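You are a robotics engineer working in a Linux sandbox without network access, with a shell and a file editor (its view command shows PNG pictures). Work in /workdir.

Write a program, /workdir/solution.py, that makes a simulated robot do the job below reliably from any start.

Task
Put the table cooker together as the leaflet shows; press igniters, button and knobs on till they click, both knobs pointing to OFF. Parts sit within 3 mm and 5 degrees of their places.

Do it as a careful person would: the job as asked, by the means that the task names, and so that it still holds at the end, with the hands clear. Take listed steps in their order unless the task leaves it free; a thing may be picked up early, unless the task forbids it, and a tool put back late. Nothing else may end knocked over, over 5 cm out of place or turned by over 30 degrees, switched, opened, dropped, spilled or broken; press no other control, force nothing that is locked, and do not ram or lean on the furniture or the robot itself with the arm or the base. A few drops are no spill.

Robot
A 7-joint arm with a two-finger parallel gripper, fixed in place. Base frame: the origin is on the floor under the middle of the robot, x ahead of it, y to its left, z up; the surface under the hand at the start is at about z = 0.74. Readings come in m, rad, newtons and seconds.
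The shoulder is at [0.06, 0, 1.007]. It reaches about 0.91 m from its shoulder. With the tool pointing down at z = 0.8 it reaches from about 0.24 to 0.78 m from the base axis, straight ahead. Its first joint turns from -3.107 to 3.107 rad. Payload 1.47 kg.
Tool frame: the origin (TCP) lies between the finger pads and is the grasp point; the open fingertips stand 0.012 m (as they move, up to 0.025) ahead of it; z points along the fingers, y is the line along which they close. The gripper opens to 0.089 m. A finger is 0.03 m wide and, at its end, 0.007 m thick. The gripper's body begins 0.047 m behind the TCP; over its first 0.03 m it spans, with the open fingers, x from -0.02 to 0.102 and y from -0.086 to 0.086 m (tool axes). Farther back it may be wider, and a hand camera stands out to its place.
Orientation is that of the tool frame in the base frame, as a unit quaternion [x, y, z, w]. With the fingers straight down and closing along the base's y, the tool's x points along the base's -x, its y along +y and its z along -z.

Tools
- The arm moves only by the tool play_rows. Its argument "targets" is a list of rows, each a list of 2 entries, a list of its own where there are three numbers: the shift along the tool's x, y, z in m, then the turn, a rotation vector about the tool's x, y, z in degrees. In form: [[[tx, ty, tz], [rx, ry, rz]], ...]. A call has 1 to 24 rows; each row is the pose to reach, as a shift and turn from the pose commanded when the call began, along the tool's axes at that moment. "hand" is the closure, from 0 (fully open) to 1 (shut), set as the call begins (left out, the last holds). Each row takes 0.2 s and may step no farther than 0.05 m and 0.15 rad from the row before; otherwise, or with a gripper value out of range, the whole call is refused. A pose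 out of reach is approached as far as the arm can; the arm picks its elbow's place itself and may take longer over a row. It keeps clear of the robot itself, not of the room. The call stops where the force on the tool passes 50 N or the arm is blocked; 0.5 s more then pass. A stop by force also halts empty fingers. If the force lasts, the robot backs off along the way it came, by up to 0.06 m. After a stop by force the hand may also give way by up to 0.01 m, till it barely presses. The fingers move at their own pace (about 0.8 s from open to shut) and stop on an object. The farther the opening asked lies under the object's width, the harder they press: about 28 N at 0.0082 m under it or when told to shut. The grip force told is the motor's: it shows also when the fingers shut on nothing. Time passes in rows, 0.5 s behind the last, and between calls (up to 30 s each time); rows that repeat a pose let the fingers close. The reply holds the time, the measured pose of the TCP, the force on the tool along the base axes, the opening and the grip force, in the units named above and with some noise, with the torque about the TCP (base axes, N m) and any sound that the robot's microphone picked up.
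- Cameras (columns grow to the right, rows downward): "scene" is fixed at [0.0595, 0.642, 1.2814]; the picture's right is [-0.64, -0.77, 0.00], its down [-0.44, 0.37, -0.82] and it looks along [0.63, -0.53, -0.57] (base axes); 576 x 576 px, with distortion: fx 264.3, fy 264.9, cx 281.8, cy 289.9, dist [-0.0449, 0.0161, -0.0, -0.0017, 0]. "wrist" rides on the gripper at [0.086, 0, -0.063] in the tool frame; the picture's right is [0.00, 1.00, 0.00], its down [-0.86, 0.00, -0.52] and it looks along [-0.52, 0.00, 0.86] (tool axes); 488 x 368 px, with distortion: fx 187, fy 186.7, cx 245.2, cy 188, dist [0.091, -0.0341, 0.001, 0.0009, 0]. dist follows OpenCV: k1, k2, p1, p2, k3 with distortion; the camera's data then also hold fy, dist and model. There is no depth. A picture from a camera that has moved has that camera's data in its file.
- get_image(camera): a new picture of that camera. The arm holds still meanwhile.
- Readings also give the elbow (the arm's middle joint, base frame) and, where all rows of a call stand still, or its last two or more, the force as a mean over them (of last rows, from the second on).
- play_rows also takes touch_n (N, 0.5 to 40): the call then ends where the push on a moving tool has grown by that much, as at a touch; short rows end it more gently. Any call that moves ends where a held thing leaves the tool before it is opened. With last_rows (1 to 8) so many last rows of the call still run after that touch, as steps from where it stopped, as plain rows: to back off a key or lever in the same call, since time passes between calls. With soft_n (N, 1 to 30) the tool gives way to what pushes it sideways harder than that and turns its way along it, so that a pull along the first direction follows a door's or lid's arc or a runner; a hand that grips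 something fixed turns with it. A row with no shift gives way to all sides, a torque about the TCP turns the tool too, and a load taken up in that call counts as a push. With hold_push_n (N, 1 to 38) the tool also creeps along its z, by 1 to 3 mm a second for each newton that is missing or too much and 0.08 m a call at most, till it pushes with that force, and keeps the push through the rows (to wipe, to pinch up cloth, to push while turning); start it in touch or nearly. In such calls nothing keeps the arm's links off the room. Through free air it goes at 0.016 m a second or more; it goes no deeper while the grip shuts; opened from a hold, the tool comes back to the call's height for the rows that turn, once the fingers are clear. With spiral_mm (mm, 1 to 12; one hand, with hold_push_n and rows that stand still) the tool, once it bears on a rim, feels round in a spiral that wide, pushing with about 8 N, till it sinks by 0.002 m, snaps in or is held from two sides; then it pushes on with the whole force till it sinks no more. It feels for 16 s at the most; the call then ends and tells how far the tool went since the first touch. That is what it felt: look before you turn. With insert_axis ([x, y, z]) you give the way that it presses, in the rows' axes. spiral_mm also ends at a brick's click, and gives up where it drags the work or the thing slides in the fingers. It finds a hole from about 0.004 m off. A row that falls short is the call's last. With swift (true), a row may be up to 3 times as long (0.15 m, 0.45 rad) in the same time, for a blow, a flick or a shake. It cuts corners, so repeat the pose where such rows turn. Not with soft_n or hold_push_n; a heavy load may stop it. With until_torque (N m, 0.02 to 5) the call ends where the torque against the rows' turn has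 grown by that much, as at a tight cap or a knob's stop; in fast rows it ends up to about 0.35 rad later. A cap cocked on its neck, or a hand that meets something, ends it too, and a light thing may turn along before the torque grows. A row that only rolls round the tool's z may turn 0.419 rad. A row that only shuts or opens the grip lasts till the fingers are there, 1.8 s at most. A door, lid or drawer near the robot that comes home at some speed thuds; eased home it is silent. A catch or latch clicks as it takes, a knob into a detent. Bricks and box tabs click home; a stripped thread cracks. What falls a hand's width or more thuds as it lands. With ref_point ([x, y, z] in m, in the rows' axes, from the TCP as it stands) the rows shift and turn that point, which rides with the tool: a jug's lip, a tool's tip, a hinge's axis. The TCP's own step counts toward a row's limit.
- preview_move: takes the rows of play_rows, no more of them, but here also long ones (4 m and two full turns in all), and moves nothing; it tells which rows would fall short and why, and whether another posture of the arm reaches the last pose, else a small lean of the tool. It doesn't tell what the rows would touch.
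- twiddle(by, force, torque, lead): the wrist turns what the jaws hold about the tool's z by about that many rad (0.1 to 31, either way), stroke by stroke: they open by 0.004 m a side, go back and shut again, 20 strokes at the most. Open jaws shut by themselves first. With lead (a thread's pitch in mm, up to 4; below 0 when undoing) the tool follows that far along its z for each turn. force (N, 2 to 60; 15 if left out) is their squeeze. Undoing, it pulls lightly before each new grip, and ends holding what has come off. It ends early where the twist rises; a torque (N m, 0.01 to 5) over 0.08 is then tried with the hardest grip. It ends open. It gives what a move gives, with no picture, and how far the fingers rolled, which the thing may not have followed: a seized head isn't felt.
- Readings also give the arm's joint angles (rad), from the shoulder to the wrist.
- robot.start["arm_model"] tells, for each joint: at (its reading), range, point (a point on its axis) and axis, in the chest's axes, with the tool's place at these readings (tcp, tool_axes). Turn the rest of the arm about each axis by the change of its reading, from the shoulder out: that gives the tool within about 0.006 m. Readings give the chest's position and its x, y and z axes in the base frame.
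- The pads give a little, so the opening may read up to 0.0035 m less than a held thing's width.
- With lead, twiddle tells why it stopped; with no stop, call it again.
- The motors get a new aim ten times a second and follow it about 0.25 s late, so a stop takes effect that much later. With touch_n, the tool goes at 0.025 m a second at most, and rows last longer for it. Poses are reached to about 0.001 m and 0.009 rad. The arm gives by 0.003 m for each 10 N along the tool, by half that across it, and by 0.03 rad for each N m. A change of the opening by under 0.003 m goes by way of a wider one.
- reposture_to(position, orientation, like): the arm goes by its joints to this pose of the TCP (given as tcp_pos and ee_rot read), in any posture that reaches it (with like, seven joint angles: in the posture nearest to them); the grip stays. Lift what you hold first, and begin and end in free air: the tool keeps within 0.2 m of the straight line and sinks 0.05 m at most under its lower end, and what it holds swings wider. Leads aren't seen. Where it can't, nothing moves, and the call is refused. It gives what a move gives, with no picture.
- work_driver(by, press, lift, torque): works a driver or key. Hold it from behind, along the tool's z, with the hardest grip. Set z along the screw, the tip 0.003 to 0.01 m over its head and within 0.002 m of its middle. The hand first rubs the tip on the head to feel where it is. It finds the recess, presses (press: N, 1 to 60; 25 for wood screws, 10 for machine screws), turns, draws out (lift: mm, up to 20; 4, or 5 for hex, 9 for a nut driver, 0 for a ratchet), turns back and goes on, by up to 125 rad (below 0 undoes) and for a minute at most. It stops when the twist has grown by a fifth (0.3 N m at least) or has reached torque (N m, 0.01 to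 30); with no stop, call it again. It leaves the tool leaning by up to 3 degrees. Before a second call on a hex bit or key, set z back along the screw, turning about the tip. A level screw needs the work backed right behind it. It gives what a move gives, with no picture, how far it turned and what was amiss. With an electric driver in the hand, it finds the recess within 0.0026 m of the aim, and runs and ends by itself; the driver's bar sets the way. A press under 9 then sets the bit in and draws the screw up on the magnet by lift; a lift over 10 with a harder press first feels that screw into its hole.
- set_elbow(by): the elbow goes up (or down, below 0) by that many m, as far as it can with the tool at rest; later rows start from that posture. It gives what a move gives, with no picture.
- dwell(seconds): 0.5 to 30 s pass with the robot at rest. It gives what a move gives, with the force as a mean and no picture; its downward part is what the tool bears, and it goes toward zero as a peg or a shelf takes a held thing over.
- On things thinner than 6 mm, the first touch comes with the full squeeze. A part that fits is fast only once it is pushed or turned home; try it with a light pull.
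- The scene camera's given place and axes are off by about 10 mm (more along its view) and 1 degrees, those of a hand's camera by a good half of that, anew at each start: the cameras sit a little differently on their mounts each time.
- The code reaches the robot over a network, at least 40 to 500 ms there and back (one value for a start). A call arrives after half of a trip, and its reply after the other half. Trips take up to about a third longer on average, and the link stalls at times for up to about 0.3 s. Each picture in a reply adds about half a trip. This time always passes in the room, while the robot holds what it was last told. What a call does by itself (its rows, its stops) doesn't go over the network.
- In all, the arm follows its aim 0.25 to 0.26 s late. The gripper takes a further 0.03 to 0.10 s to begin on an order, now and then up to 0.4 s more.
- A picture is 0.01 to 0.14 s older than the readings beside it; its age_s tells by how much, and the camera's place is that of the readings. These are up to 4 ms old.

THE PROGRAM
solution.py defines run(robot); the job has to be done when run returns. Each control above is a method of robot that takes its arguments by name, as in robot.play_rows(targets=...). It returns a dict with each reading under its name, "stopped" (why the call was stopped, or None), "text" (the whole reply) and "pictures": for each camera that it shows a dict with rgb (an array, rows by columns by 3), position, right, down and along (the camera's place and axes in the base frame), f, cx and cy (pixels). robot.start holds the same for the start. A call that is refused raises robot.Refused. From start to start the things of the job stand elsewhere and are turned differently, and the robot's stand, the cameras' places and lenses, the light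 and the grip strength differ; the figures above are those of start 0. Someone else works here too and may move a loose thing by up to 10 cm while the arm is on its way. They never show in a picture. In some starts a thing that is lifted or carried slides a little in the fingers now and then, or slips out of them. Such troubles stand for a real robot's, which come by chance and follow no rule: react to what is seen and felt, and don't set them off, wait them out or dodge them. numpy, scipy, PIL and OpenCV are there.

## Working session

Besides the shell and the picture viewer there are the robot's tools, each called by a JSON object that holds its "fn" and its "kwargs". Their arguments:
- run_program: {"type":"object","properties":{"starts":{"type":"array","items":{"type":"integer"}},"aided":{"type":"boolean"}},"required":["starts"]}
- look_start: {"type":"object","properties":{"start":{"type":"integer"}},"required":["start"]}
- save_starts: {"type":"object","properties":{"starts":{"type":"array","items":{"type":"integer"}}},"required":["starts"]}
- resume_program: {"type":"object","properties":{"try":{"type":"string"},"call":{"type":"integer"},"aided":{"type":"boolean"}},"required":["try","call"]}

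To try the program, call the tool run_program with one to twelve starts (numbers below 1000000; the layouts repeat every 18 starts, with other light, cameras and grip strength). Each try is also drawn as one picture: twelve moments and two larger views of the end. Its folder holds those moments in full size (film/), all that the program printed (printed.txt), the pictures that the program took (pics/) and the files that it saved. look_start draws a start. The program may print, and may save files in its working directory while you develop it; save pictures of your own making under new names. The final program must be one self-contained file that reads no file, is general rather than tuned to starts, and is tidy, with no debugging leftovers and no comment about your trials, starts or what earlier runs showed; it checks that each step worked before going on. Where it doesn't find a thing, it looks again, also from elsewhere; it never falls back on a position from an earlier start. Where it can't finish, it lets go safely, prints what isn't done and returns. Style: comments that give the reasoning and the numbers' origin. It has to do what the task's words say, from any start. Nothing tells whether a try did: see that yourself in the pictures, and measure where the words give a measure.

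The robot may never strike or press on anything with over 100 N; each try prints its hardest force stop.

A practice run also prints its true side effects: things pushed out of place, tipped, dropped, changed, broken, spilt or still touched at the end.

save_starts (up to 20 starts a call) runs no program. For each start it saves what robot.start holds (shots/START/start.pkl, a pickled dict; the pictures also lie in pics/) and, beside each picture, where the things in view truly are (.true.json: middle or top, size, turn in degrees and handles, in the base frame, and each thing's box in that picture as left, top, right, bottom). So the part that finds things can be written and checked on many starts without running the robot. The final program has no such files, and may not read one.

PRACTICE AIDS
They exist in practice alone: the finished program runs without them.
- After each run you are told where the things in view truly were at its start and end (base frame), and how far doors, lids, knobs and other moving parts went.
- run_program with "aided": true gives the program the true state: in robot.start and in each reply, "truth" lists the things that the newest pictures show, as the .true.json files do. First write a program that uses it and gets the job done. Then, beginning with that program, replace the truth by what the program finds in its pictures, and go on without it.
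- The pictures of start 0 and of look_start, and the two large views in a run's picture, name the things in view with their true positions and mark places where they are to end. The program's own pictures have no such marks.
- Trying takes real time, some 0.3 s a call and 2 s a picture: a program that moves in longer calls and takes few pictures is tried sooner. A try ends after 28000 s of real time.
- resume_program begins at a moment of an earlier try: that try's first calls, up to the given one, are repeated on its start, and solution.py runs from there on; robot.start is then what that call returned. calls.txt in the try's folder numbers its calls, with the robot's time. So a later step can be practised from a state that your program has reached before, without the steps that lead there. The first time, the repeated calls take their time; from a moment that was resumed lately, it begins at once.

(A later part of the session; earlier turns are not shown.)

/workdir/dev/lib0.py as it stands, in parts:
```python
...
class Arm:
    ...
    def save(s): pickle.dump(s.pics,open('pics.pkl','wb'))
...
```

```bash
cd /workdir; cut -c1-250 runs/003_start10/printed.txt | sed "s/'mean force'/mf/; s/'stops so far.*//" | head -60
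```

```text
cooker t 4.8 p [0.4524, -0.0582, 1.0022] err [-0.2 -0.3 -0.4] [-0.1  0.  -0.1] F [1.0, 0.1, 0.0] M [-0.05, -0.04, -0.02] w 0.0887 0.1 {}
cooker t 9.5 p [0.4633, 0.0214, 0.948] err [ 0.1  0.6 -1.1] [0.  0.  0.1] F [0.2, 0.0, 0.1] M [-0.02, -0.03, 0.02] w 0.0887 0.1 {}
cooker t 11.1 p [0.465, 0.029, 0.9433] err [ 0.7  0.4 -0.4] [ 0.  0. -0.] F [0.6, 0.0, 0.0] M [-0.01, 0.01, -0.01] w 0.0887 0.2 {mf: [-0.05, -0.02, -0.37]}
cooker t 14.2 p [0.4553, 0.0239, 0.9433] err [ 0.3  0.7 -0.4] [ 0.  -0.2  0.1] F [0.2, -0.5, 0.3] M [0.0, 0.0, 0.03] w 0.0887 0.1 {mf: [-0.03, 0.16, 0.1]}
cooker t 18.2 p [0.407, 0.034, 0.9539] err [-0.2  0.   0.2] [-0.1  0.  -0.2] F [0.6, 0.0, -0.8] M [0.02, -0.01, -0.04] w 0.0887 0.1 {mf: [-0.01, 0.09, 0.24]}
cooker t 22.1 p [0.4553, 0.045, 0.9438] err [0.3 0.2 0.1] [ 0.1  0.2 -0.2] F [-0.8, 0.3, 0.9] M [0.0, 0.0, -0.02] w 0.0887 0.0 {mf: [0.02, 0.14, -0.04]}
cooker t 25.3 p [0.4648, 0.0388, 0.9435] err [ 0.5 -0.6 -0.2] [0.1 0.  0. ] F [-0.7, 0.7, -0.4] M [-0.04, 0.02, -0.03] w 0.0887 0.0 {mf: [-0.05, -0.3, -0.01]}
cooker t 27.6 p [0.5042, -0.0358, 0.8472] err [ 1.  -0.3 -2.4] [0.1 0.  0. ] F [-0.2, 0.5, 1.0] M [-0.01, -0.01, -0.01] w 0.0887 0.0 {mf: [0.15, 0.03, -0.28]}
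cooker t 30.7 p [0.4855, -0.0438, 0.8365] err [ 0.5 -0.2 -0.1] [-0.1  0.1 -0.2] F [0.3, -0.1, 0.5] M [-0.01, 0.01, -0.02] w 0.0887 0.0 {mf: [-0.14, -0.07, -0.33]}
cooker t 34.7 p [0.4642, -0.046, 0.8492] err [ 0.2  0.  -0.4] [-0.2  0.  -0.2] F [-0.7, -0.1, -0.4] M [0.02, 0.0, 0.01] w 0.0887 0.1 {mf: [-0.04, -0.02, 0.06]}
cooker t 37.0 p [0.4635, 0.1138, 0.8502] err [-0.5 -0.2  0.6] [-0.1  0.   0.1] F [0.4, -0.5, -0.7] M [-0.02, 0.04, 0.03] w 0.0887 0.2 {mf: [0.14, 0.5, 0.14]}
cooker t 40.9 p [0.4855, 0.1118, 0.8365] err [ 0.5  0.2 -0.1] [-0.1 -0.1  0.1] F [0.6, 1.1, 0.8] M [0.02, 0.0, -0.01] w 0.0887 0.1 {mf: [0.37, -0.24, -0.22]}
cooker t 44.1 p [0.504, 0.1038, 0.8495] err [ 0.8  0.3 -0.1] [ 0.1 -0.  -0. ] F [0.6, 0.6, 1.0] M [0.02, 0.01, 0.01] w 0.0887 0.1 {mf: [-0.03, 0.3, 0.24]}
cooker t 46.4 p [0.3866, 0.1115, 0.8351] err [-0.5 -1.3 -1.5] [-0.1 -0.3 -0. ] F [0.3, 0.0, 0.2] M [0.0, 0.02, -0.01] w 0.0887 0.1 {mf: [-0.56, -0.07, -0.13]}
cooker t 49.5 p [0.3846, 0.0324, 0.8373] err [-0.4  0.8  0.7] [-0.  -0.2 -0.2] F [-0.2, 0.3, 0.3] M [0.02, 0.01, -0.01] w 0.0887 0.0 {mf: [0.03, 0.06, 0.02]}
cooker t 54.6 p [0.3856, 0.0355, 0.8367] err [ 0.6 -0.3  0.1] [-0.2 -0.1  0. ] F [0.2, 1.2, -0.1] M [-0.03, -0.03, 0.0] w 0.0887 0.1 {}
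cooker t 56.4 p [0.3854, 0.0364, 0.8364] err [ 0.4 -0.  -0.2] [-0.1 -0.1  0.2] F [-0.2, -0.9, -0.7] M [0.06, -0.01, 0.0] w 0.0887 0.0 {mf: [0.17, 0.34, -0.02]}
 t 60.9 p [0.4247, 0.034, 0.9038] err [-0.2  0.  -1.5] [-0.1 -0.1 -0. ] F [0.3, -0.8, -0.8] M [0.0, -0.02, 0.01] w 0.0887 0.0 {mf: [-0.25, 0.01, 0.07]}
 t 65.6 p [0.4558, 0.0119, 0.9075] err [ 0.8 -1.3 -0.1] [0.1 0.1 0. ] F [-0.1, -0.1, -0.2] M [-0.03, -0.01, 0.02] w 0.0887 0.1 {mf: [-0.11, 0.08, -0.26]}
 t 68.1 p [0.4548, 0.0868, 0.8962] err [-0.2 -0.4  0.4] [ 0.  -0.1 -0.1] F [-0.8, -0.2, -0.7] M [-0.03, -0.01, 0.0] w 0.0887 0.1 {mf: [-0.28, 0.05, -0.23]}
 t 69.4 p [0.4551, 0.0868, 0.9003] err [ 0.1 -0.4  0.3] [ 0.  -0.1 -0.2] F [0.0, -0.6, -0.3] M [0.0, -0.01, -0.01] w 0.0887 0.1 {}
 t 72.3 p [0.258, 0.1597, 0.9011] err [ 1.  -0.3  1.1] [-0.2 -0.2  0.3] F [0.4, 1.0, -0.2] M [0.01, 0.0, 0.02] w 0.0887 0.0 {}
lfc t 74.3 p [0.2872, 0.077, 0.8111] err [0.2 0.4 0.1] [-0.1 -0.2  0.3] F [-1.7, 0.6, 1.7] M [0.0, -0.05, 0.0] w 0.0887 0.3 {mf: [-0.39, 0.63, 0.97]}
lfc t 75.9 p [0.2874, 0.0943, 0.8038] err [  0.4 -58.7  21.8] [-0.1 -0.2  0.2] F [-1.5, -1.2, 1.6] M [-0.01, -0.08, -0.06] w 0.0894 0.1 {'stopped': 'stopped in row 3: the force on the tool passed its limit at 50 N (the readings are from after the sto
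lfc t 78.7 p [0.278, 0.1496, 0.7821] err [0.2 0.4 0.1] [-0.2 -0.4 -0. ] F [0.2, 0.3, 0.2] M [-0.01, 0.03, -0.02] w 0.0889 0.0 {mf: [-0.07, 0.15, 0.0], 
 t 80.5 p [0.2776, 0.1508, 0.9] err [-0.2  1.6  0. ] [-0.2 -0.7 -0. ] F [-0.1, 0.6, 0.0] M [0.01, 0.02, 0.01] w 0.0889 0.0 {
 t 82.4 p [0.3262, 0.2619, 0.8988] err [-0.8 -0.1 -1.2] [-0.2  0.1  0. ] F [-1.2, 0.2, 0.8] M [-0.03, -0.03, -0.04] w 0.0889 0.0 {
ign t 84.4 p [0.3568, 0.168, 0.8155] err [-0.2  1.5  1. ] [-0.2  0.   0.2] F [0.4, -0.1, -0.5] M [-0.02, 0.02, -0.02] w 0.0889 0.1 {mf: [0.16, -0.26, -0.05], 
ign t 86.7 p [0.3567, 0.2585, 0.8066] err [-0.3  2.1  0.1] [-0.2  0.   0.2] F [0.3, 0.3, -0.1] M [-0.01, -0.01, -0.02] w 0.0889 0.0 {mf: [0.08, 0.03, 0.15], 
ign t 89.2 p [0.337, 0.2698, 0.8015] err [-0.7  1.2 -0.6] [-0.2 -0.3  0.3] F [0.9, 0.1, 0.7] M [-0.01, 0.02, -0.01] w 0.0889 0.1 {mf: [0.2, -0.11, 0.4], 
 t 90.9 p [0.3384, 0.272, 0.9005] err [0.7 3.4 0.5] [ 0.  -0.4  0.3] F [-0.5, 0.8, 0.2] M [-0.01, 0.01, 0.01] w 0.0889 0.1 {
 t 93.7 p [0.4165, 0.4407, 0.8976] err [-0.5  0.7 -2.4] [-0.2  0.   0.1] F [0.9, 1.3, -0.5] M [0.02, 0.03, 0.01] w 0.0889 0.1 {
lbb t 96.3 p [0.4455, 0.3456, 0.8158] err [-1.5  1.1 -1.7] [-0.2  0.   0.1] F [-0.3, 0.3, -0.7] M [0.02, 0.0, 0.0] w 0.0889 0.1 {mf: [0.18, -0.04, 0.07], 
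lbb t 98.5 p [0.4473, 0.436, 0.8082] err [ 0.3  1.6 -1.3] [-0.1 -0.1  0.2] F [-0.2, -0.4, 0.3] M [0.0, -0.01, 0.0] w 0.0889 0.1 {mf: [0.12, 0.69, 0.3], 
lbb t 101.0 p [0.4279, 0.4468, 0.8043] err [ 0.2  0.2 -0.8] [-0.2 -0.1  0.2] F [0.1, -0.5, 0.0] M [-0.01, -0.02, 0.0] w 0.0889 0.1 {mf: [-0.39, 0.29, -0.19], 
 t 102.9 p [0.4272, 0.4471, 0.9012] err [-0.5  0.5  1.2] [-0.2 -0.2  0.1] F [0.0, -0.4, 0.0] M [0.01, 0.0, 0.0] w 0.0889 0.2 {
 t 105.6 p [0.6485, 0.3864, 0.9007] err [-0.5  3.4  0.7] [ 0.1 -0.4  0.1] F [-0.7, 0.4, 1.3] M [-0.03, 0.02, -0.02] w 0.0889 0.1 {
lfcr t 108.3 p [0.6789, 0.2915, 0.8017] err [-0.1  4.  -0.8] [-0.1 -0.4  0.2] F [0.3, 0.2, -0.5] M [-0.01, 0.02, -0.02] w 0.0889 0.1 {mf: [-0.05, 0.24, -0.08], 
lfcr t 110.5 p [0.6762, 0.3795, 0.7967] err [-2.8  2.1  2.2] [-0.1 -0.2  0.2] F [-0.2, -1.0, 0.7] M [-0.04, -0.02, 0.0] w 0.0889 0.1 {mf: [-0.43, 0.4, 0.17], 
lfcr t 113.1 p [0.6588, 0.3913, 0.7909] err [-0.9  1.7  0.8] [-0.1 -0.1 -0. ] F [0.5, 0.2, -0.2] M [0.0, 0.04, 0.01] w 0.0889 0.0 {mf: [0.03, -0.03, -0.49], 
 t 115.0 p [0.659, 0.3925, 0.8665] err [ -0.7   2.9 -33.5] [-0.  -0.3  0.3] F [0.0, -0.2, -0.6] M [0.03, -0.01, 0.0] w 0.0889 0.1 {'out of reach, approached as far as the arm can': 'row 3 (row 3: the arm is stretched; short by 0.034 m and 0.0 rad)', 
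 t 120.0 p [0.3612, 0.0456, 0.8908] err [ 2.2 -2.1 -0.5] [-0.3 -0.5  0.3] F [0.2, 0.0, -0.3] M [0.0, -0.02, 0.0] w 0.0889 0.0 {
 t 122.5 p [0.2541, -0.0761, 0.8999] err [ 0.1 -3.1 -0.1] [ 0.1 -0.6 -0.2] F [-0.6, 0.1, 0.2] M [0.05, -0.04, -0.01] w 0.0889 0.0 {
sfcr t 127.2 p [0.2817, -0.114, 0.822] err [ 1.6 -3.2 -0.6] [-0.  -0.2  0.2] F [0.9, -0.3, 0.3] M [0.02, 0.0, 0.01] w 0.0889 0.1 {
sfcr t 129.0 p [0.2848, -0.1191, 0.8102] err [ 0.8 -2.7 -0.8] [-0.2  0.   0.1] F [-0.7, 0.8, -0.5] M [-0.02, 0.0, 0.01] w 0.0889 0.1 {mf: [-0.1, -0.2, -0.1], 
sfcr t 130.9 p [0.2956, -0.0663, 0.801] err [ 11.6 -26.3  19. ] [-0.1 -2.  -0.8] F [-1.9, 1.3, 2.3] M [0.02, -0.15, 0.04] w 0.0889 0.0 {'stopped': 'stopped in row 4: the force on the tool passed its limit at 50 N (the readings are from after the stop
sfcr t 133.7 p [0.276, -0.0448, 0.7825] err [ 1.2 -1.   0.5] [0.2 0.4 0.3] F [0.2, -0.5, 0.0] M [-0.05, 0.0, 0.02] w 0.0889 0.0 {mf: [0.28, 0.12, 0.3], 
 t 135.4 p [0.275, -0.044, 0.8998] err [ 0.2 -0.2 -0.2] [0.  0.1 0.3] F [0.6, 0.6, -0.1] M [-0.01, -0.01, 0.0] w 0.0889 0.0 {
 t 140.2 p [0.2907, -0.161, 0.9003] err [ 2.  -0.5  0.3] [-0.1  0.2 -0.1] F [0.6, -0.3, 0.2] M [0.01, 0.06, -0.02] w 0.0889 0.0 {
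 t 142.8 p [0.2976, -0.2138, 0.9001] err [ 2.6 -0.8  0.1] [-0.2  0.4  0.2] F [-0.4, -0.7, 0.4] M [0.01, -0.01, -0.01] w 0.0889 0.0 {
sb t 144.6 p [0.3275, -0.1708, 0.8276] err [ 2.5 -0.4 -0.3] [-0.2  0.4  0.3] F [0.3, -0.1, 0.0] M [0.0, -0.03, 0.0] w 0.0889 0.1 {mf: [0.35, 0.12, -0.31], 
sb t 146.5 p [0.3273, -0.2111, 0.7972] err [ 2.3  2.  -0.9] [-0.2  0.4  0.3] F [0.5, -0.2, -0.6] M [0.01, -0.01, 0.0] w 0.0889 0.1 {mf: [0.19, -0.45, -0.31], 
sb t 148.6 p [0.3126, -0.2349, 0.8007] err [ 1.3  0.2 -0.6] [-0.   0.4  0.2] F [0.0, -0.5, 0.1] M [0.01, -0.01, -0.05] w 0.0889 0.1 {mf: [-0.01, -0.22, -0.18], 
 t 150.5 p [0.3147, -0.2345, 0.8989] err [ 3.4  0.6 -1.1] [-0.3  0.4  0.2] F [-0.5, 0.5, 0.2] M [-0.01, -0.01, -0.04] w 0.0889 0.1 {
 t 152.6 p [0.3895, -0.2154, 0.8991] err [ 2.5  0.6 -0.9] [-0.1  0.6  0.2] F [0.2, 0.1, 0.4] M [-0.02, -0.02, -0.02] w 0.0889 0.0 {
sfc t 154.4 p [0.4184, -0.1735, 0.826] err [ 1.4 -0.1 -0.9] [-0.2  0.6  0.2] F [0.5, -0.4, -0.2] M [-0.02, -0.01, 0.01] w 0.0889 0.1 {mf: [0.46, 0.19, -0.57], 
sfc t 157.1 p [0.4187, -0.2161, 0.7959] err [ 1.7 -0.  -1.2] [-0.2  0.6  0.2] F [0.1, 0.5, 0.4] M [0.01, 0.03, 0.02] w 0.0889 0.1 {mf: [0.09, -0.12, -0.36], 
sfc t 159.2 p [0.4056, -0.2394, 0.8002] err [ 2.3 -1.3 -0.1] [0.  0.6 0. ] F [-0.5, 0.6, -0.3] M [0.0, -0.01, 0.01] w 0.0889 0.0 {mf: [-0.21, 0.03, 0.2], 
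 t 161.0 p [0.4046, -0.2387, 0.9002] err [ 1.3 -0.6  0.2] [-0.   0.4  0. ] F [-0.1, -1.1, -0.4] M [0.0, 0.01, 0.03] w 0.0889 0.2 {
 t 162.5 p [0.4993, -0.2697, 0.8968] err [ 1.3 -1.7 -3.2] [-0.1  0.2  0.2] F [-0.6, 0.0, -0.1] M [-0.03, -0.04, 0.0] w 0.0889 0.1 {
```

```bash
cd /workdir; python3 -c "
import pickle, cv2, numpy as np
P=pickle.load(open('runs/003_start10/pics.pkl','rb'))
I=[p['rgb'][...,::-1].copy() for p in P]
for i,im in enumerate(I): cv2.putText(im,str(i),(5,20),0,0.7,(255,0,255),2)
cv2.imwrite('view/a.png',np.vstack([np.hstack(I[r*4:r*4+4]) for r in range(4)]))
print([(i,p['tag']) for i,p in enumerate(P)])
"
```

```text
[(0, 'cooker'), (1, 'cooker'), (2, 'cooker'), (3, 'cooker'), (4, 'cooker'), (5, 'cooker'), (6, 'cooker'), (7, 'cooker'), (8, 'cooker'), (9, 'cooker'), (10, 'cooker'), (11, 'cooker'), (12, 'cooker'), (13, 'cooker'), (14, 'cooker'), (15, 'cooker'), (16, 'cooker'), (17, 'lfc'), (18, 'lfc'), (19, 'lfc'), (20, 'ign'), (21, 'ign'), (22, 'ign'), (23, 'lbb'), (24, 'lbb'), (25, 'lbb'), (26, 'lfcr'), (27, 'lfcr'), (28, 'lfcr'), (29, 'sfcr'), (30, 'sfcr'), (31, 'sfcr'), (32, 'sb'), (33, 'sb'), (34, 'sb'), (35, 'sfc'), (36, 'sfc'), (37, 'sfc'), (38, 'gk'), (39, 'gk'), (40, 'gk'), (41, 'ps'), (42, 'ps'), (43, 'ps'), (44, 'dr'), (45, 'dr'), (46, 'dr'), (47, 'sbb'), (48, 'sbb'), (49, 'sbb')]
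```

View /workdir/view/a.png

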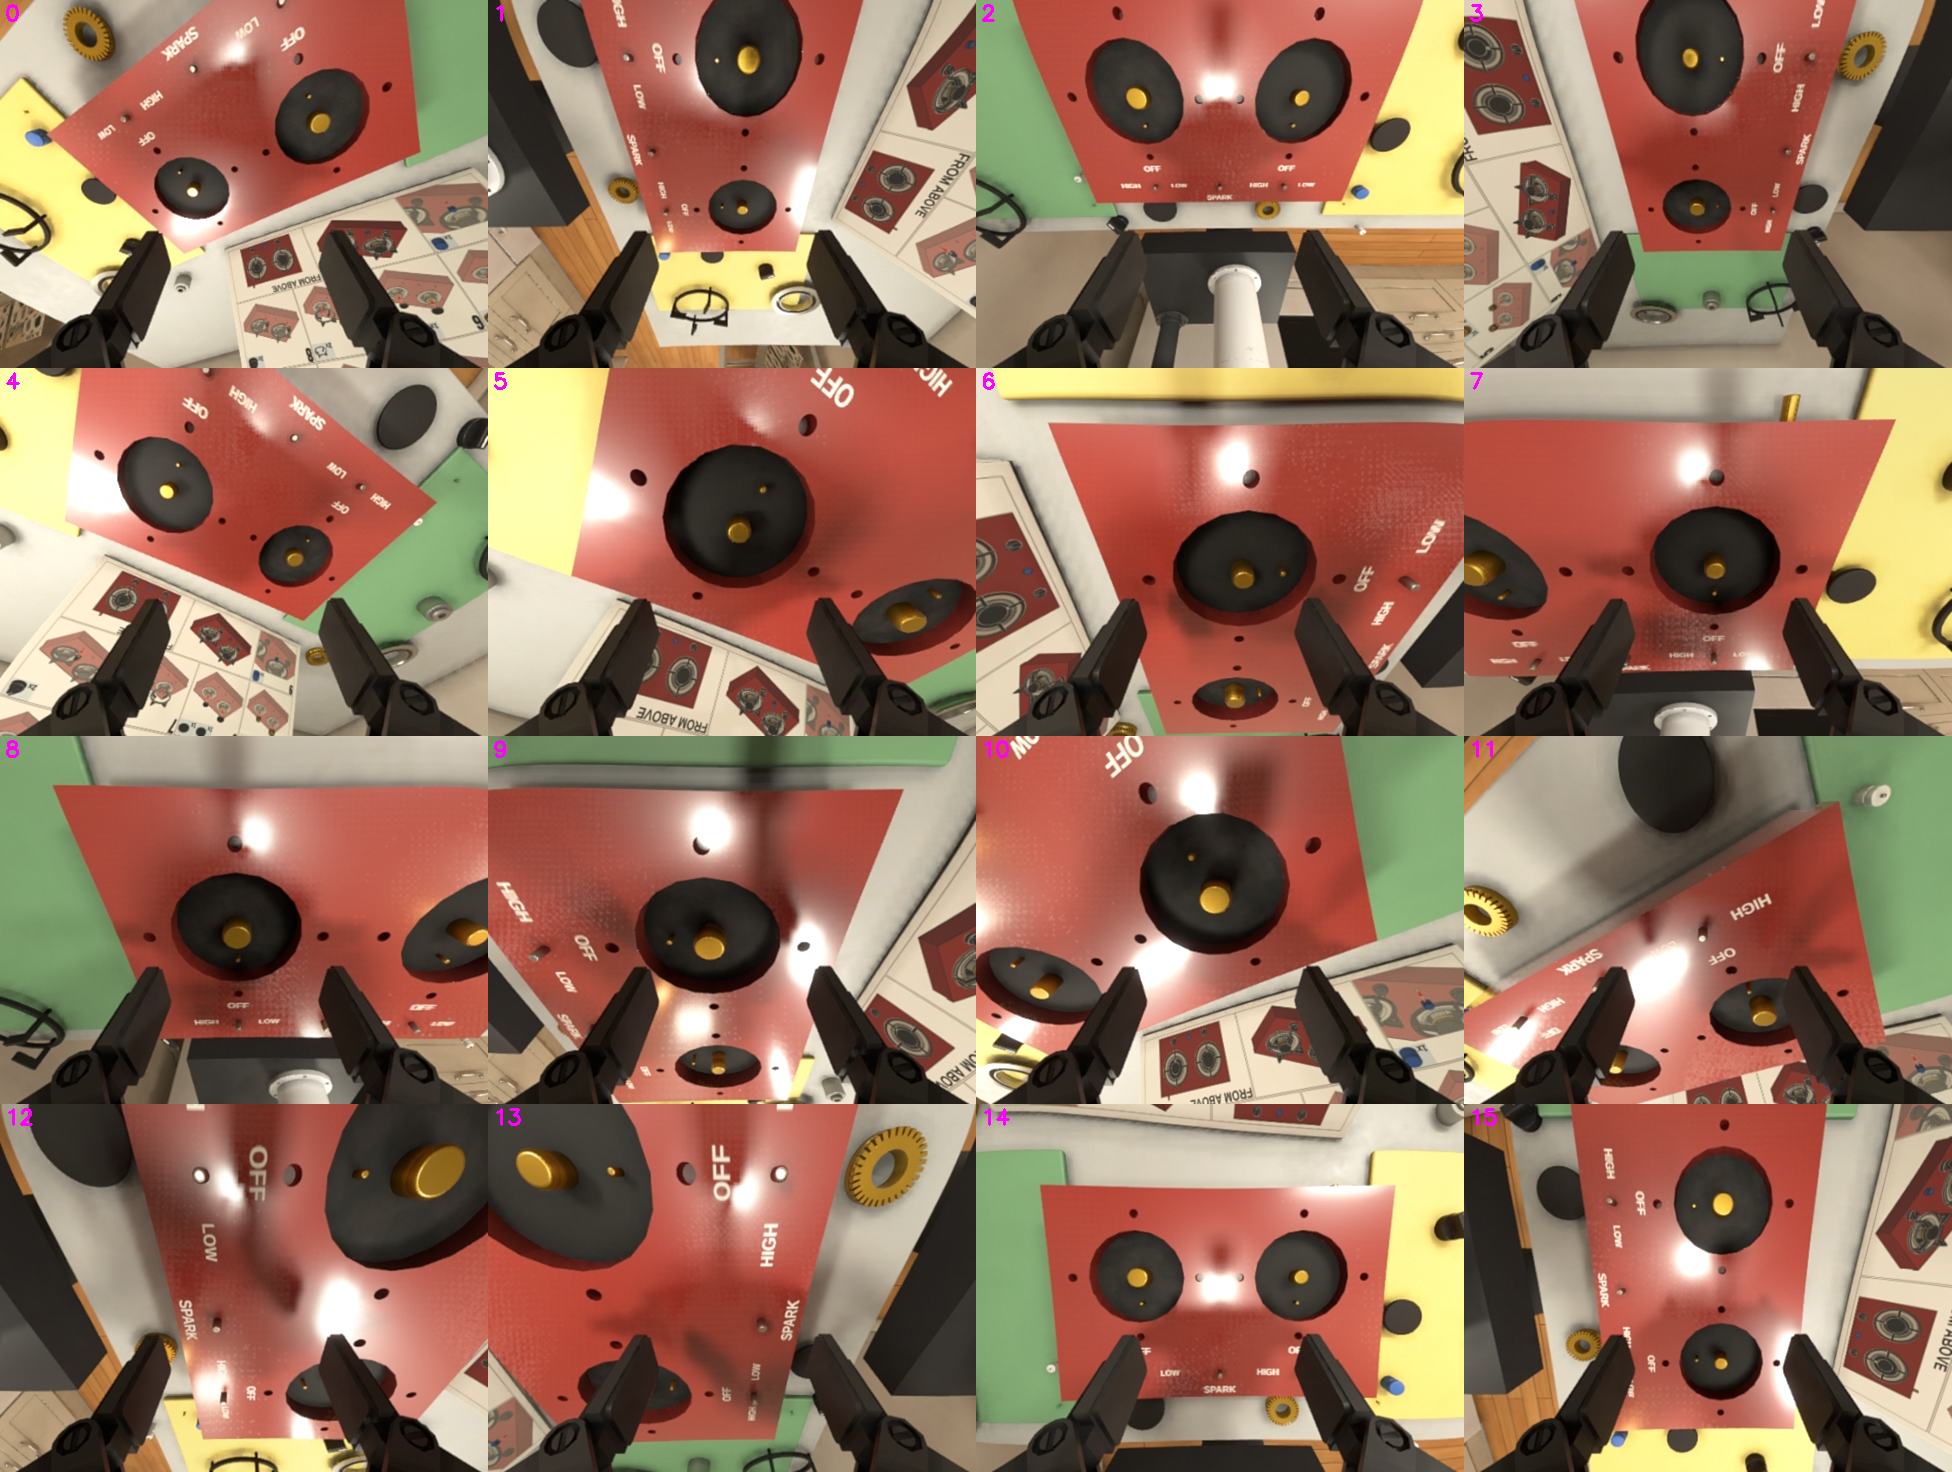

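```bash
cd /workdir/dev; cat > cam0.py <<'EOF'
import numpy as np, cv2, pickle
from scipy.spatial.transform import Rotation as Ro
from scipy.optimize import least_squares
from scipy import ndimage as ndi
def pose(P,d):
    R=np.c_[P['right'],P['down'],P['along']]
    u,_,v=np.linalg.svd(R); R=u@v
    return P['position']+R@d[:3], R@Ro.from_rotvec(d[3:6]).as_matrix()
def proj(P,d,X):
    c,R=pose(P,d); Y=(np.asarray(X)-c)@R
    z=np.maximum(Y[...,2],1e-3); x=Y[...,0]/z; y=Y[...,1]/z
    k1,k2,p1,p2,k3=P['dist']; r2=np.minimum(x*x+y*y,3.0); g=1+k1*r2+k2*r2*r2
    s=1+(d[6] if len(d)>6 else 0)
    return np.stack([s*P['f']*(x*g+2*p1*x*y+p2*(r2+2*x*x))+P['cx']+(d[7] if len(d)>7 else 0), s*P['fy']*(y*g+p1*(r2+2*y*y)+2*p2*x*y)+P['cy']+(d[8] if len(d)>8 else 0)],-1)
def tri(P,d,obs):
    f=lambda X: np.concatenate([proj(P[i],d,X)-uv for i,uv in obs])
    r=least_squares(f,np.array([0.45,0.03,0.78])); return r.x, np.abs(r.fun).max()
def circ(c,r,n=48):
    a=np.arange(n)*2*np.pi/n
    return np.c_[c[0]+r*np.cos(a),c[1]+r*np.sin(a),np.full(n,c[2])]
EOF
python3 -c "
from cam0 import *
P=pickle.load(open('../runs/003_start10/pics.pkl','rb'))
d=np.zeros(6)
def o(i,x,y): return (i,np.array([x-488*(i%4),y-368*(i//4)]))
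for n,ob in dict(jetL=[o(14,1137,1277),o(15,1723,1204),o(2,1136,97),o(1,748,59),o(4,294,559),o(0,319,123)],jetS=[o(14,1301,1277),o(15,1721,1363),o(2,1301,98),o(4,166,491)],
 holeB=[o(14,1133,1213),o(15,1789,1203),o(2,1117,13),o(1,819,58)],holeL=[o(14,1072,1277),o(2,1072,97),o(15,1724,1126)],holeF=[o(15,1657,1204),o(2,1150,156),o(1,677,59)],
 cBL=[o(14,1041,1186),o(8,54,786),o(9,902,790)],cFL=[o(11,1840,801),o(2,1068,202),o(4,436,502)],stem=[o(14,1220,1374),o(2,1219,187),o(0,193,68),o(4,294,437)],pin=[o(14,1141,1303),o(15,1694,1206),o(1,717,60),o(12,364,1174)]).items():
    print(n,tri(P,d,ob))
"
```

```text
jetL (array([0.46972137, 0.12030512, 0.79754464]), np.float64(3.2354214397877286))
jetS (array([ 0.46939639, -0.05111036,  0.79625606]), np.float64(3.074718235940338))
holeB (array([0.5323887 , 0.1204491 , 0.80014025]), np.float64(2.5321149874361026))
holeL (array([0.46958938, 0.18176146, 0.80316419]), np.float64(2.3068410839123317))
holeF (array([0.40565376, 0.12006849, 0.80056969]), np.float64(1.7364892059453894))
cBL (array([0.55627935, 0.20376311, 0.80004225]), np.float64(2.750621718251409))
cFL (array([0.34110338, 0.20918905, 0.79492788]), np.float64(28.323645419199295))
stem (array([0.36482034, 0.03461966, 0.801913  ]), np.float64(2.3647591617954333))
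pin (array([0.44000192, 0.11927168, 0.79376028]), np.float64(2.031918826211097))
```

```bash
cd /workdir/dev; cat > fit1.py <<'EOF'
from cam0 import *
P=pickle.load(open('../runs/003_start10/pics.pkl','rb'))[:17]
names=['cx','cy','yaw','zt','hx','hy','wx','wy','wr','hr','hs','jz','jL','jS','px','pz','pr','sx','sz','sr','sy']
g0=dict(cx=0.448,cy=0.034,yaw=0,zt=0.797,hx=0.11,hy=0.17,wx=0.022,wy=0.085,wr=0.046,hr=0.063,hs=0.004,jz=0.795,jL=0.009,jS=0.0065,px=0.029,pz=0.792,pr=0.0015,sx=-0.083,sz=0.803,sr=0.003,sy=0.085)
def model(g):
    C=[]
    def cc(x,y,z,r,n,kind):
        a=np.arange(n)*2*np.pi/n; N=np.c_[np.cos(a),np.sin(a),0*a]
        C.append((np.array([x,y,z])+r*N,N,kind))
    t=np.linspace(-.92,.92,24)
    for s in(-1,1):
        C.append((np.c_[0*t+s*g['hx'],t*g['hy'],0*t+g['zt']],np.tile([s,0,0.],(24,1)),'out'))
        C.append((np.c_[t*g['hx'],0*t+s*g['hy'],0*t+g['zt']],np.tile([0,s,0.],(24,1)),'out'))
        cc(g['wx'],s*g['wy'],g['zt'],g['wr'],60,'dark')
        for k in range(4): cc(g['wx']+g['hr']*np.cos(k*np.pi/2),s*g['wy']+g['hr']*np.sin(k*np.pi/2),g['zt'],g['hs'],12,'dark')
        cc(g['wx'],s*g['wy'],g['jz'],g['jL'] if s>0 else g['jS'],20,'bright')
    X=np.vstack([c[0] for c in C]); N=np.vstack([c[1] for c in C]); K=np.concatenate([[c[2]]*len(c[0]) for c in C])
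    R=Ro.from_rotvec([0,0,g['yaw']]).as_matrix()
    return X@R.T+[g['cx'],g['cy'],0],N@R.T,K
free=['cx','cy','yaw','zt','hx','hy','wx','wy','wr','hr','hs','jz','jL','jS']
import sys
nd=int(sys.argv[1]) if len(sys.argv)>1 else 6
d=np.zeros(nd); g=dict(g0)
chan=[]
for p in P:
    f=p['rgb'].astype('f4'); s=f.sum(2)+30
    chan.append({'out':cv2.GaussianBlur((f[...,0]-f[...,1])*1.,(0,0),0.6),'dark':cv2.GaussianBlur(-f[...,0],(0,0),0.6),'bright':cv2.GaussianBlur(f[...,0],(0,0),0.6),'fing':cv2.dilate((f.max(2)<45).astype('u1'),np.ones((5,5)))})
def fingers(uv): return (uv[:,1]>222)&(np.abs(uv[:,0]-245)>60)&(np.abs(uv[:,0]-245)<120+(uv[:,1]-222)*1.0)
for rng in (7,6,4,3,2,2,1.5):
    X,N,K=model(g); obs=[]
    for p,ch in zip(P,chan):
        u=proj(p,d,X); c,_=pose(p,d)
        T=np.cross([0,0,1],N); t=proj(p,d,X+T*1e-4)-u; n=np.c_[t[:,1],-t[:,0]]; n/=np.linalg.norm(n,axis=1)[:,None]
        n*=np.sign(((proj(p,d,X+N*1e-4)-u)*n).sum(1))[:,None]
        s=np.arange(-rng-0.5,rng+0.51,0.25); S=u[:,None]+n[:,None]*s[None,:,None]
        prof=np.zeros(S.shape[:2])
        for k in('out','dark','bright'): prof[K==k]=ndi.map_coordinates(ch[k],[S[K==k][...,1],S[K==k][...,0]],order=3,mode='nearest')
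        gr=prof[:,:-2]-prof[:,2:]; j=np.clip(gr.argmax(1),1,gr.shape[1]-2); ii=np.arange(len(j))
        a,b,cc=gr[ii,j-1],gr[ii,j],gr[ii,j+1]; off=s[1:-1][j]+0.25*np.clip(0.5*(a-cc)/np.minimum(a-2*b+cc,-1e-6),-1,1)
        ok=(b>5)&(u[:,0]>8)&(u[:,0]<480)&(u[:,1]>8)&(u[:,1]<360)&~fingers(u)&(np.abs(off)<rng)
        ok&=(K!='bright')|(((c-X)*N).sum(1)<0)
        obs.append((ok,u+n*off[:,None],n))
    def res(v):
        gg=dict(g); gg.update(zip(free,v[nd:])); X,_,_=model(gg)
        return np.concatenate([((proj(p,v[:nd],X[ok])-q[ok])*n[ok]).sum(1) for p,(ok,q,n) in zip(P,obs)])
    r=least_squares(res,np.r_[d,[g[k] for k in free]],loss='cauchy',f_scale=rng/5,x_scale='jac')
    d=r.x[:nd]; g.update(zip(free,r.x[nd:]))
    print(rng,len(r.fun),np.median(np.abs(r.fun)),np.round(d[:3]*1000,2),np.round(np.degrees(d[3:6]),2),d[6:])
print({k:round(float(g[k])*1000,2) for k in free})
k=0
for i,(ok,q,n) in enumerate(obs):
    e=r.fun[k:k+ok.sum()]; k+=ok.sum(); A=n[ok]; m=np.abs(e)<0.8; print(i,round(np.median(np.abs(e)),2),np.round(np.linalg.lstsq(A[m],e[m],rcond=None)[0],2),end='; ')
np.save(f'd10_{nd}.npy',d)
EOF
python3 fit1.py 6; echo; python3 fit1.py 9 | tail -3
```

```text
7 3921 0.21394930930940392 [-0.74 -0.01 -1.16] [-0.22  0.67  0.14] []
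6 3961 0.19122115102693965 [-0.76  0.04 -1.23] [-0.22  0.68  0.13] []
4 3969 0.18748063921819405 [-0.76  0.05 -1.23] [-0.22  0.68  0.13] []
3 3967 0.18518860540728993 [-0.76  0.06 -1.21] [-0.22  0.68  0.13] []
2 3967 0.17876026943638673 [-0.76  0.05 -1.19] [-0.22  0.68  0.13] []
2 3968 0.17854808166265523 [-0.76  0.05 -1.19] [-0.22  0.68  0.13] []
1.5 3959 0.17478572539628354 [-0.76  0.05 -1.16] [-0.22  0.68  0.13] []
{'cx': 447.4, 'cy': 34.78, 'yaw': -0.22, 'zt': 799.97, 'hx': 109.82, 'hy': 169.83, 'wx': 22.04, 'wy': 84.9, 'wr': 47.28, 'hr': 63.43, 'hs': 4.03, 'jz': 802.29, 'jL': 9.34, 'jS': 6.55}
0 0.21 [ 0.24 -0.02]; 1 0.18 [-0.01 -0.07]; 2 0.13 [0.1  0.15]; 3 0.15 [-0.08 -0.06]; 4 0.17 [0.   0.16]; 5 0.18 [0.04 0.05]; 6 0.14 [ 0.12 -0.09]; 7 0.17 [-0.04 -0.01]; 8 0.21 [0.24 0.04]; 9 0.17 [ 0.06 -0.14]; 10 0.23 [-0.23  0.1 ]; 11 0.15 [-0.12  0.01]; 12 0.2 [ 0.   -0.22]; 13 0.24 [-0.27  0.09]; 14 0.21 [-0.24  0.02]; 15 0.14 [-0.03  0.05]; 16 0.15 [0.09 0.06]; 
1.5 3963 0.17232940759703197 [-0.84 -0.14 -1.12] [-0.16  0.66  0.14] [-0.00059721 -0.22486069 -0.43752365]
{'cx': 447.4, 'cy': 34.78, 'yaw': -0.26, 'zt': 799.95, 'hx': 109.89, 'hy': 169.92, 'wx': 22.05, 'wy': 84.96, 'wr': 47.32, 'hr': 63.48, 'hs': 4.04, 'jz': 802.25, 'jL': 9.36, 'jS': 6.59}
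0 0.19 [ 0.2  -0.07]; 1 0.19 [-0.05 -0.12]; 2 0.15 [0.07 0.16]; 3 0.15 [-0.13 -0.1 ]; 4 0.16 [-0.02  0.12]; 5 0.18 [0.05 0.08]; 6 0.15 [ 0.11 -0.08]; 7 0.16 [0.02 0.01]; 8 0.21 [0.23 0.06]; 9 0.18 [ 0.09 -0.13]; 10 0.22 [-0.13  0.13]; 11 0.14 [-0.07 -0.01]; 12 0.18 [-0.01 -0.17]; 13 0.26 [-0.19  0.11]; 14 0.21 [-0.25 -0.01]; 15 0.16 [-0.07  0.04]; 16 0.15 [ 0.07 -0.02]; 
```

```bash
cd /workdir/dev; cat > crop.py <<'EOF'
from cam0 import *
def virtual(P,d,target,half,size=400,up=(0,0,1)):
    c,R=pose(P,d); z=np.array(target)-c; D=np.linalg.norm(z); z/=D
    x=np.cross(z,up); x/=np.linalg.norm(x); y=np.cross(z,x)
    s=np.linspace(-half,half,size); X=np.array(target)+s[None,:,None]*x+s[:,None,None]*y
    u=proj(P,d,X).astype('f4'); im=cv2.remap(P['rgb'][...,::-1].copy(),u[...,0],u[...,1],cv2.INTER_CUBIC)
    def to(Q):
        v=np.asarray(Q)-c; v=v*(D/(v@z))[...,None]; return np.stack([(v@x+half)/(2*half)*(size-1),(v@y+half)/(2*half)*(size-1)],-1)
    return im,to
def gam(im,g=0.7): return (255*(im/255.)**g).astype('u1')
EOF
python3 -c "
from crop import *
P=pickle.load(open('../runs/003_start10/pics.pkl','rb')); d=np.load('d10_6.npy')
parts={'ign':(0.357,0.242,0.758,0.018),'lbb':(0.447,0.42,0.761,0.03),'sbb':(0.671,-0.247,0.753,0.03),'lfcr':(0.679,0.363,0.746,0.035),'sfcr':(0.284,-0.053,0.746,0.03),'sb':(0.325,-0.193,0.755,0.018),'sfc':(0.417,-0.196,0.754,0.03),'gk':(0.528,-0.248,0.759,0.025)}
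T=[]
for k,p in parts.items():
    T.append(np.hstack([gam(virtual(q,d,p[:3],p[3],300)[0]) for q in P if q['tag']==k]))
cv2.imwrite('../view/a.png',np.vstack([np.hstack(T[i:i+2]) for i in range(0,8,2)]))
parts={'ps':(0.383,-0.375,0.769,0.085),'dr':(0.606,-0.354,0.754,0.07)}
cv2.imwrite('../view/b.png',np.vstack([np.hstack([gam(virtual(q,d,p[:3],p[3],600)[0]) for q in P if q['tag']==k]) for k,p in parts.items()]))
"
```

```text
(no output)
```

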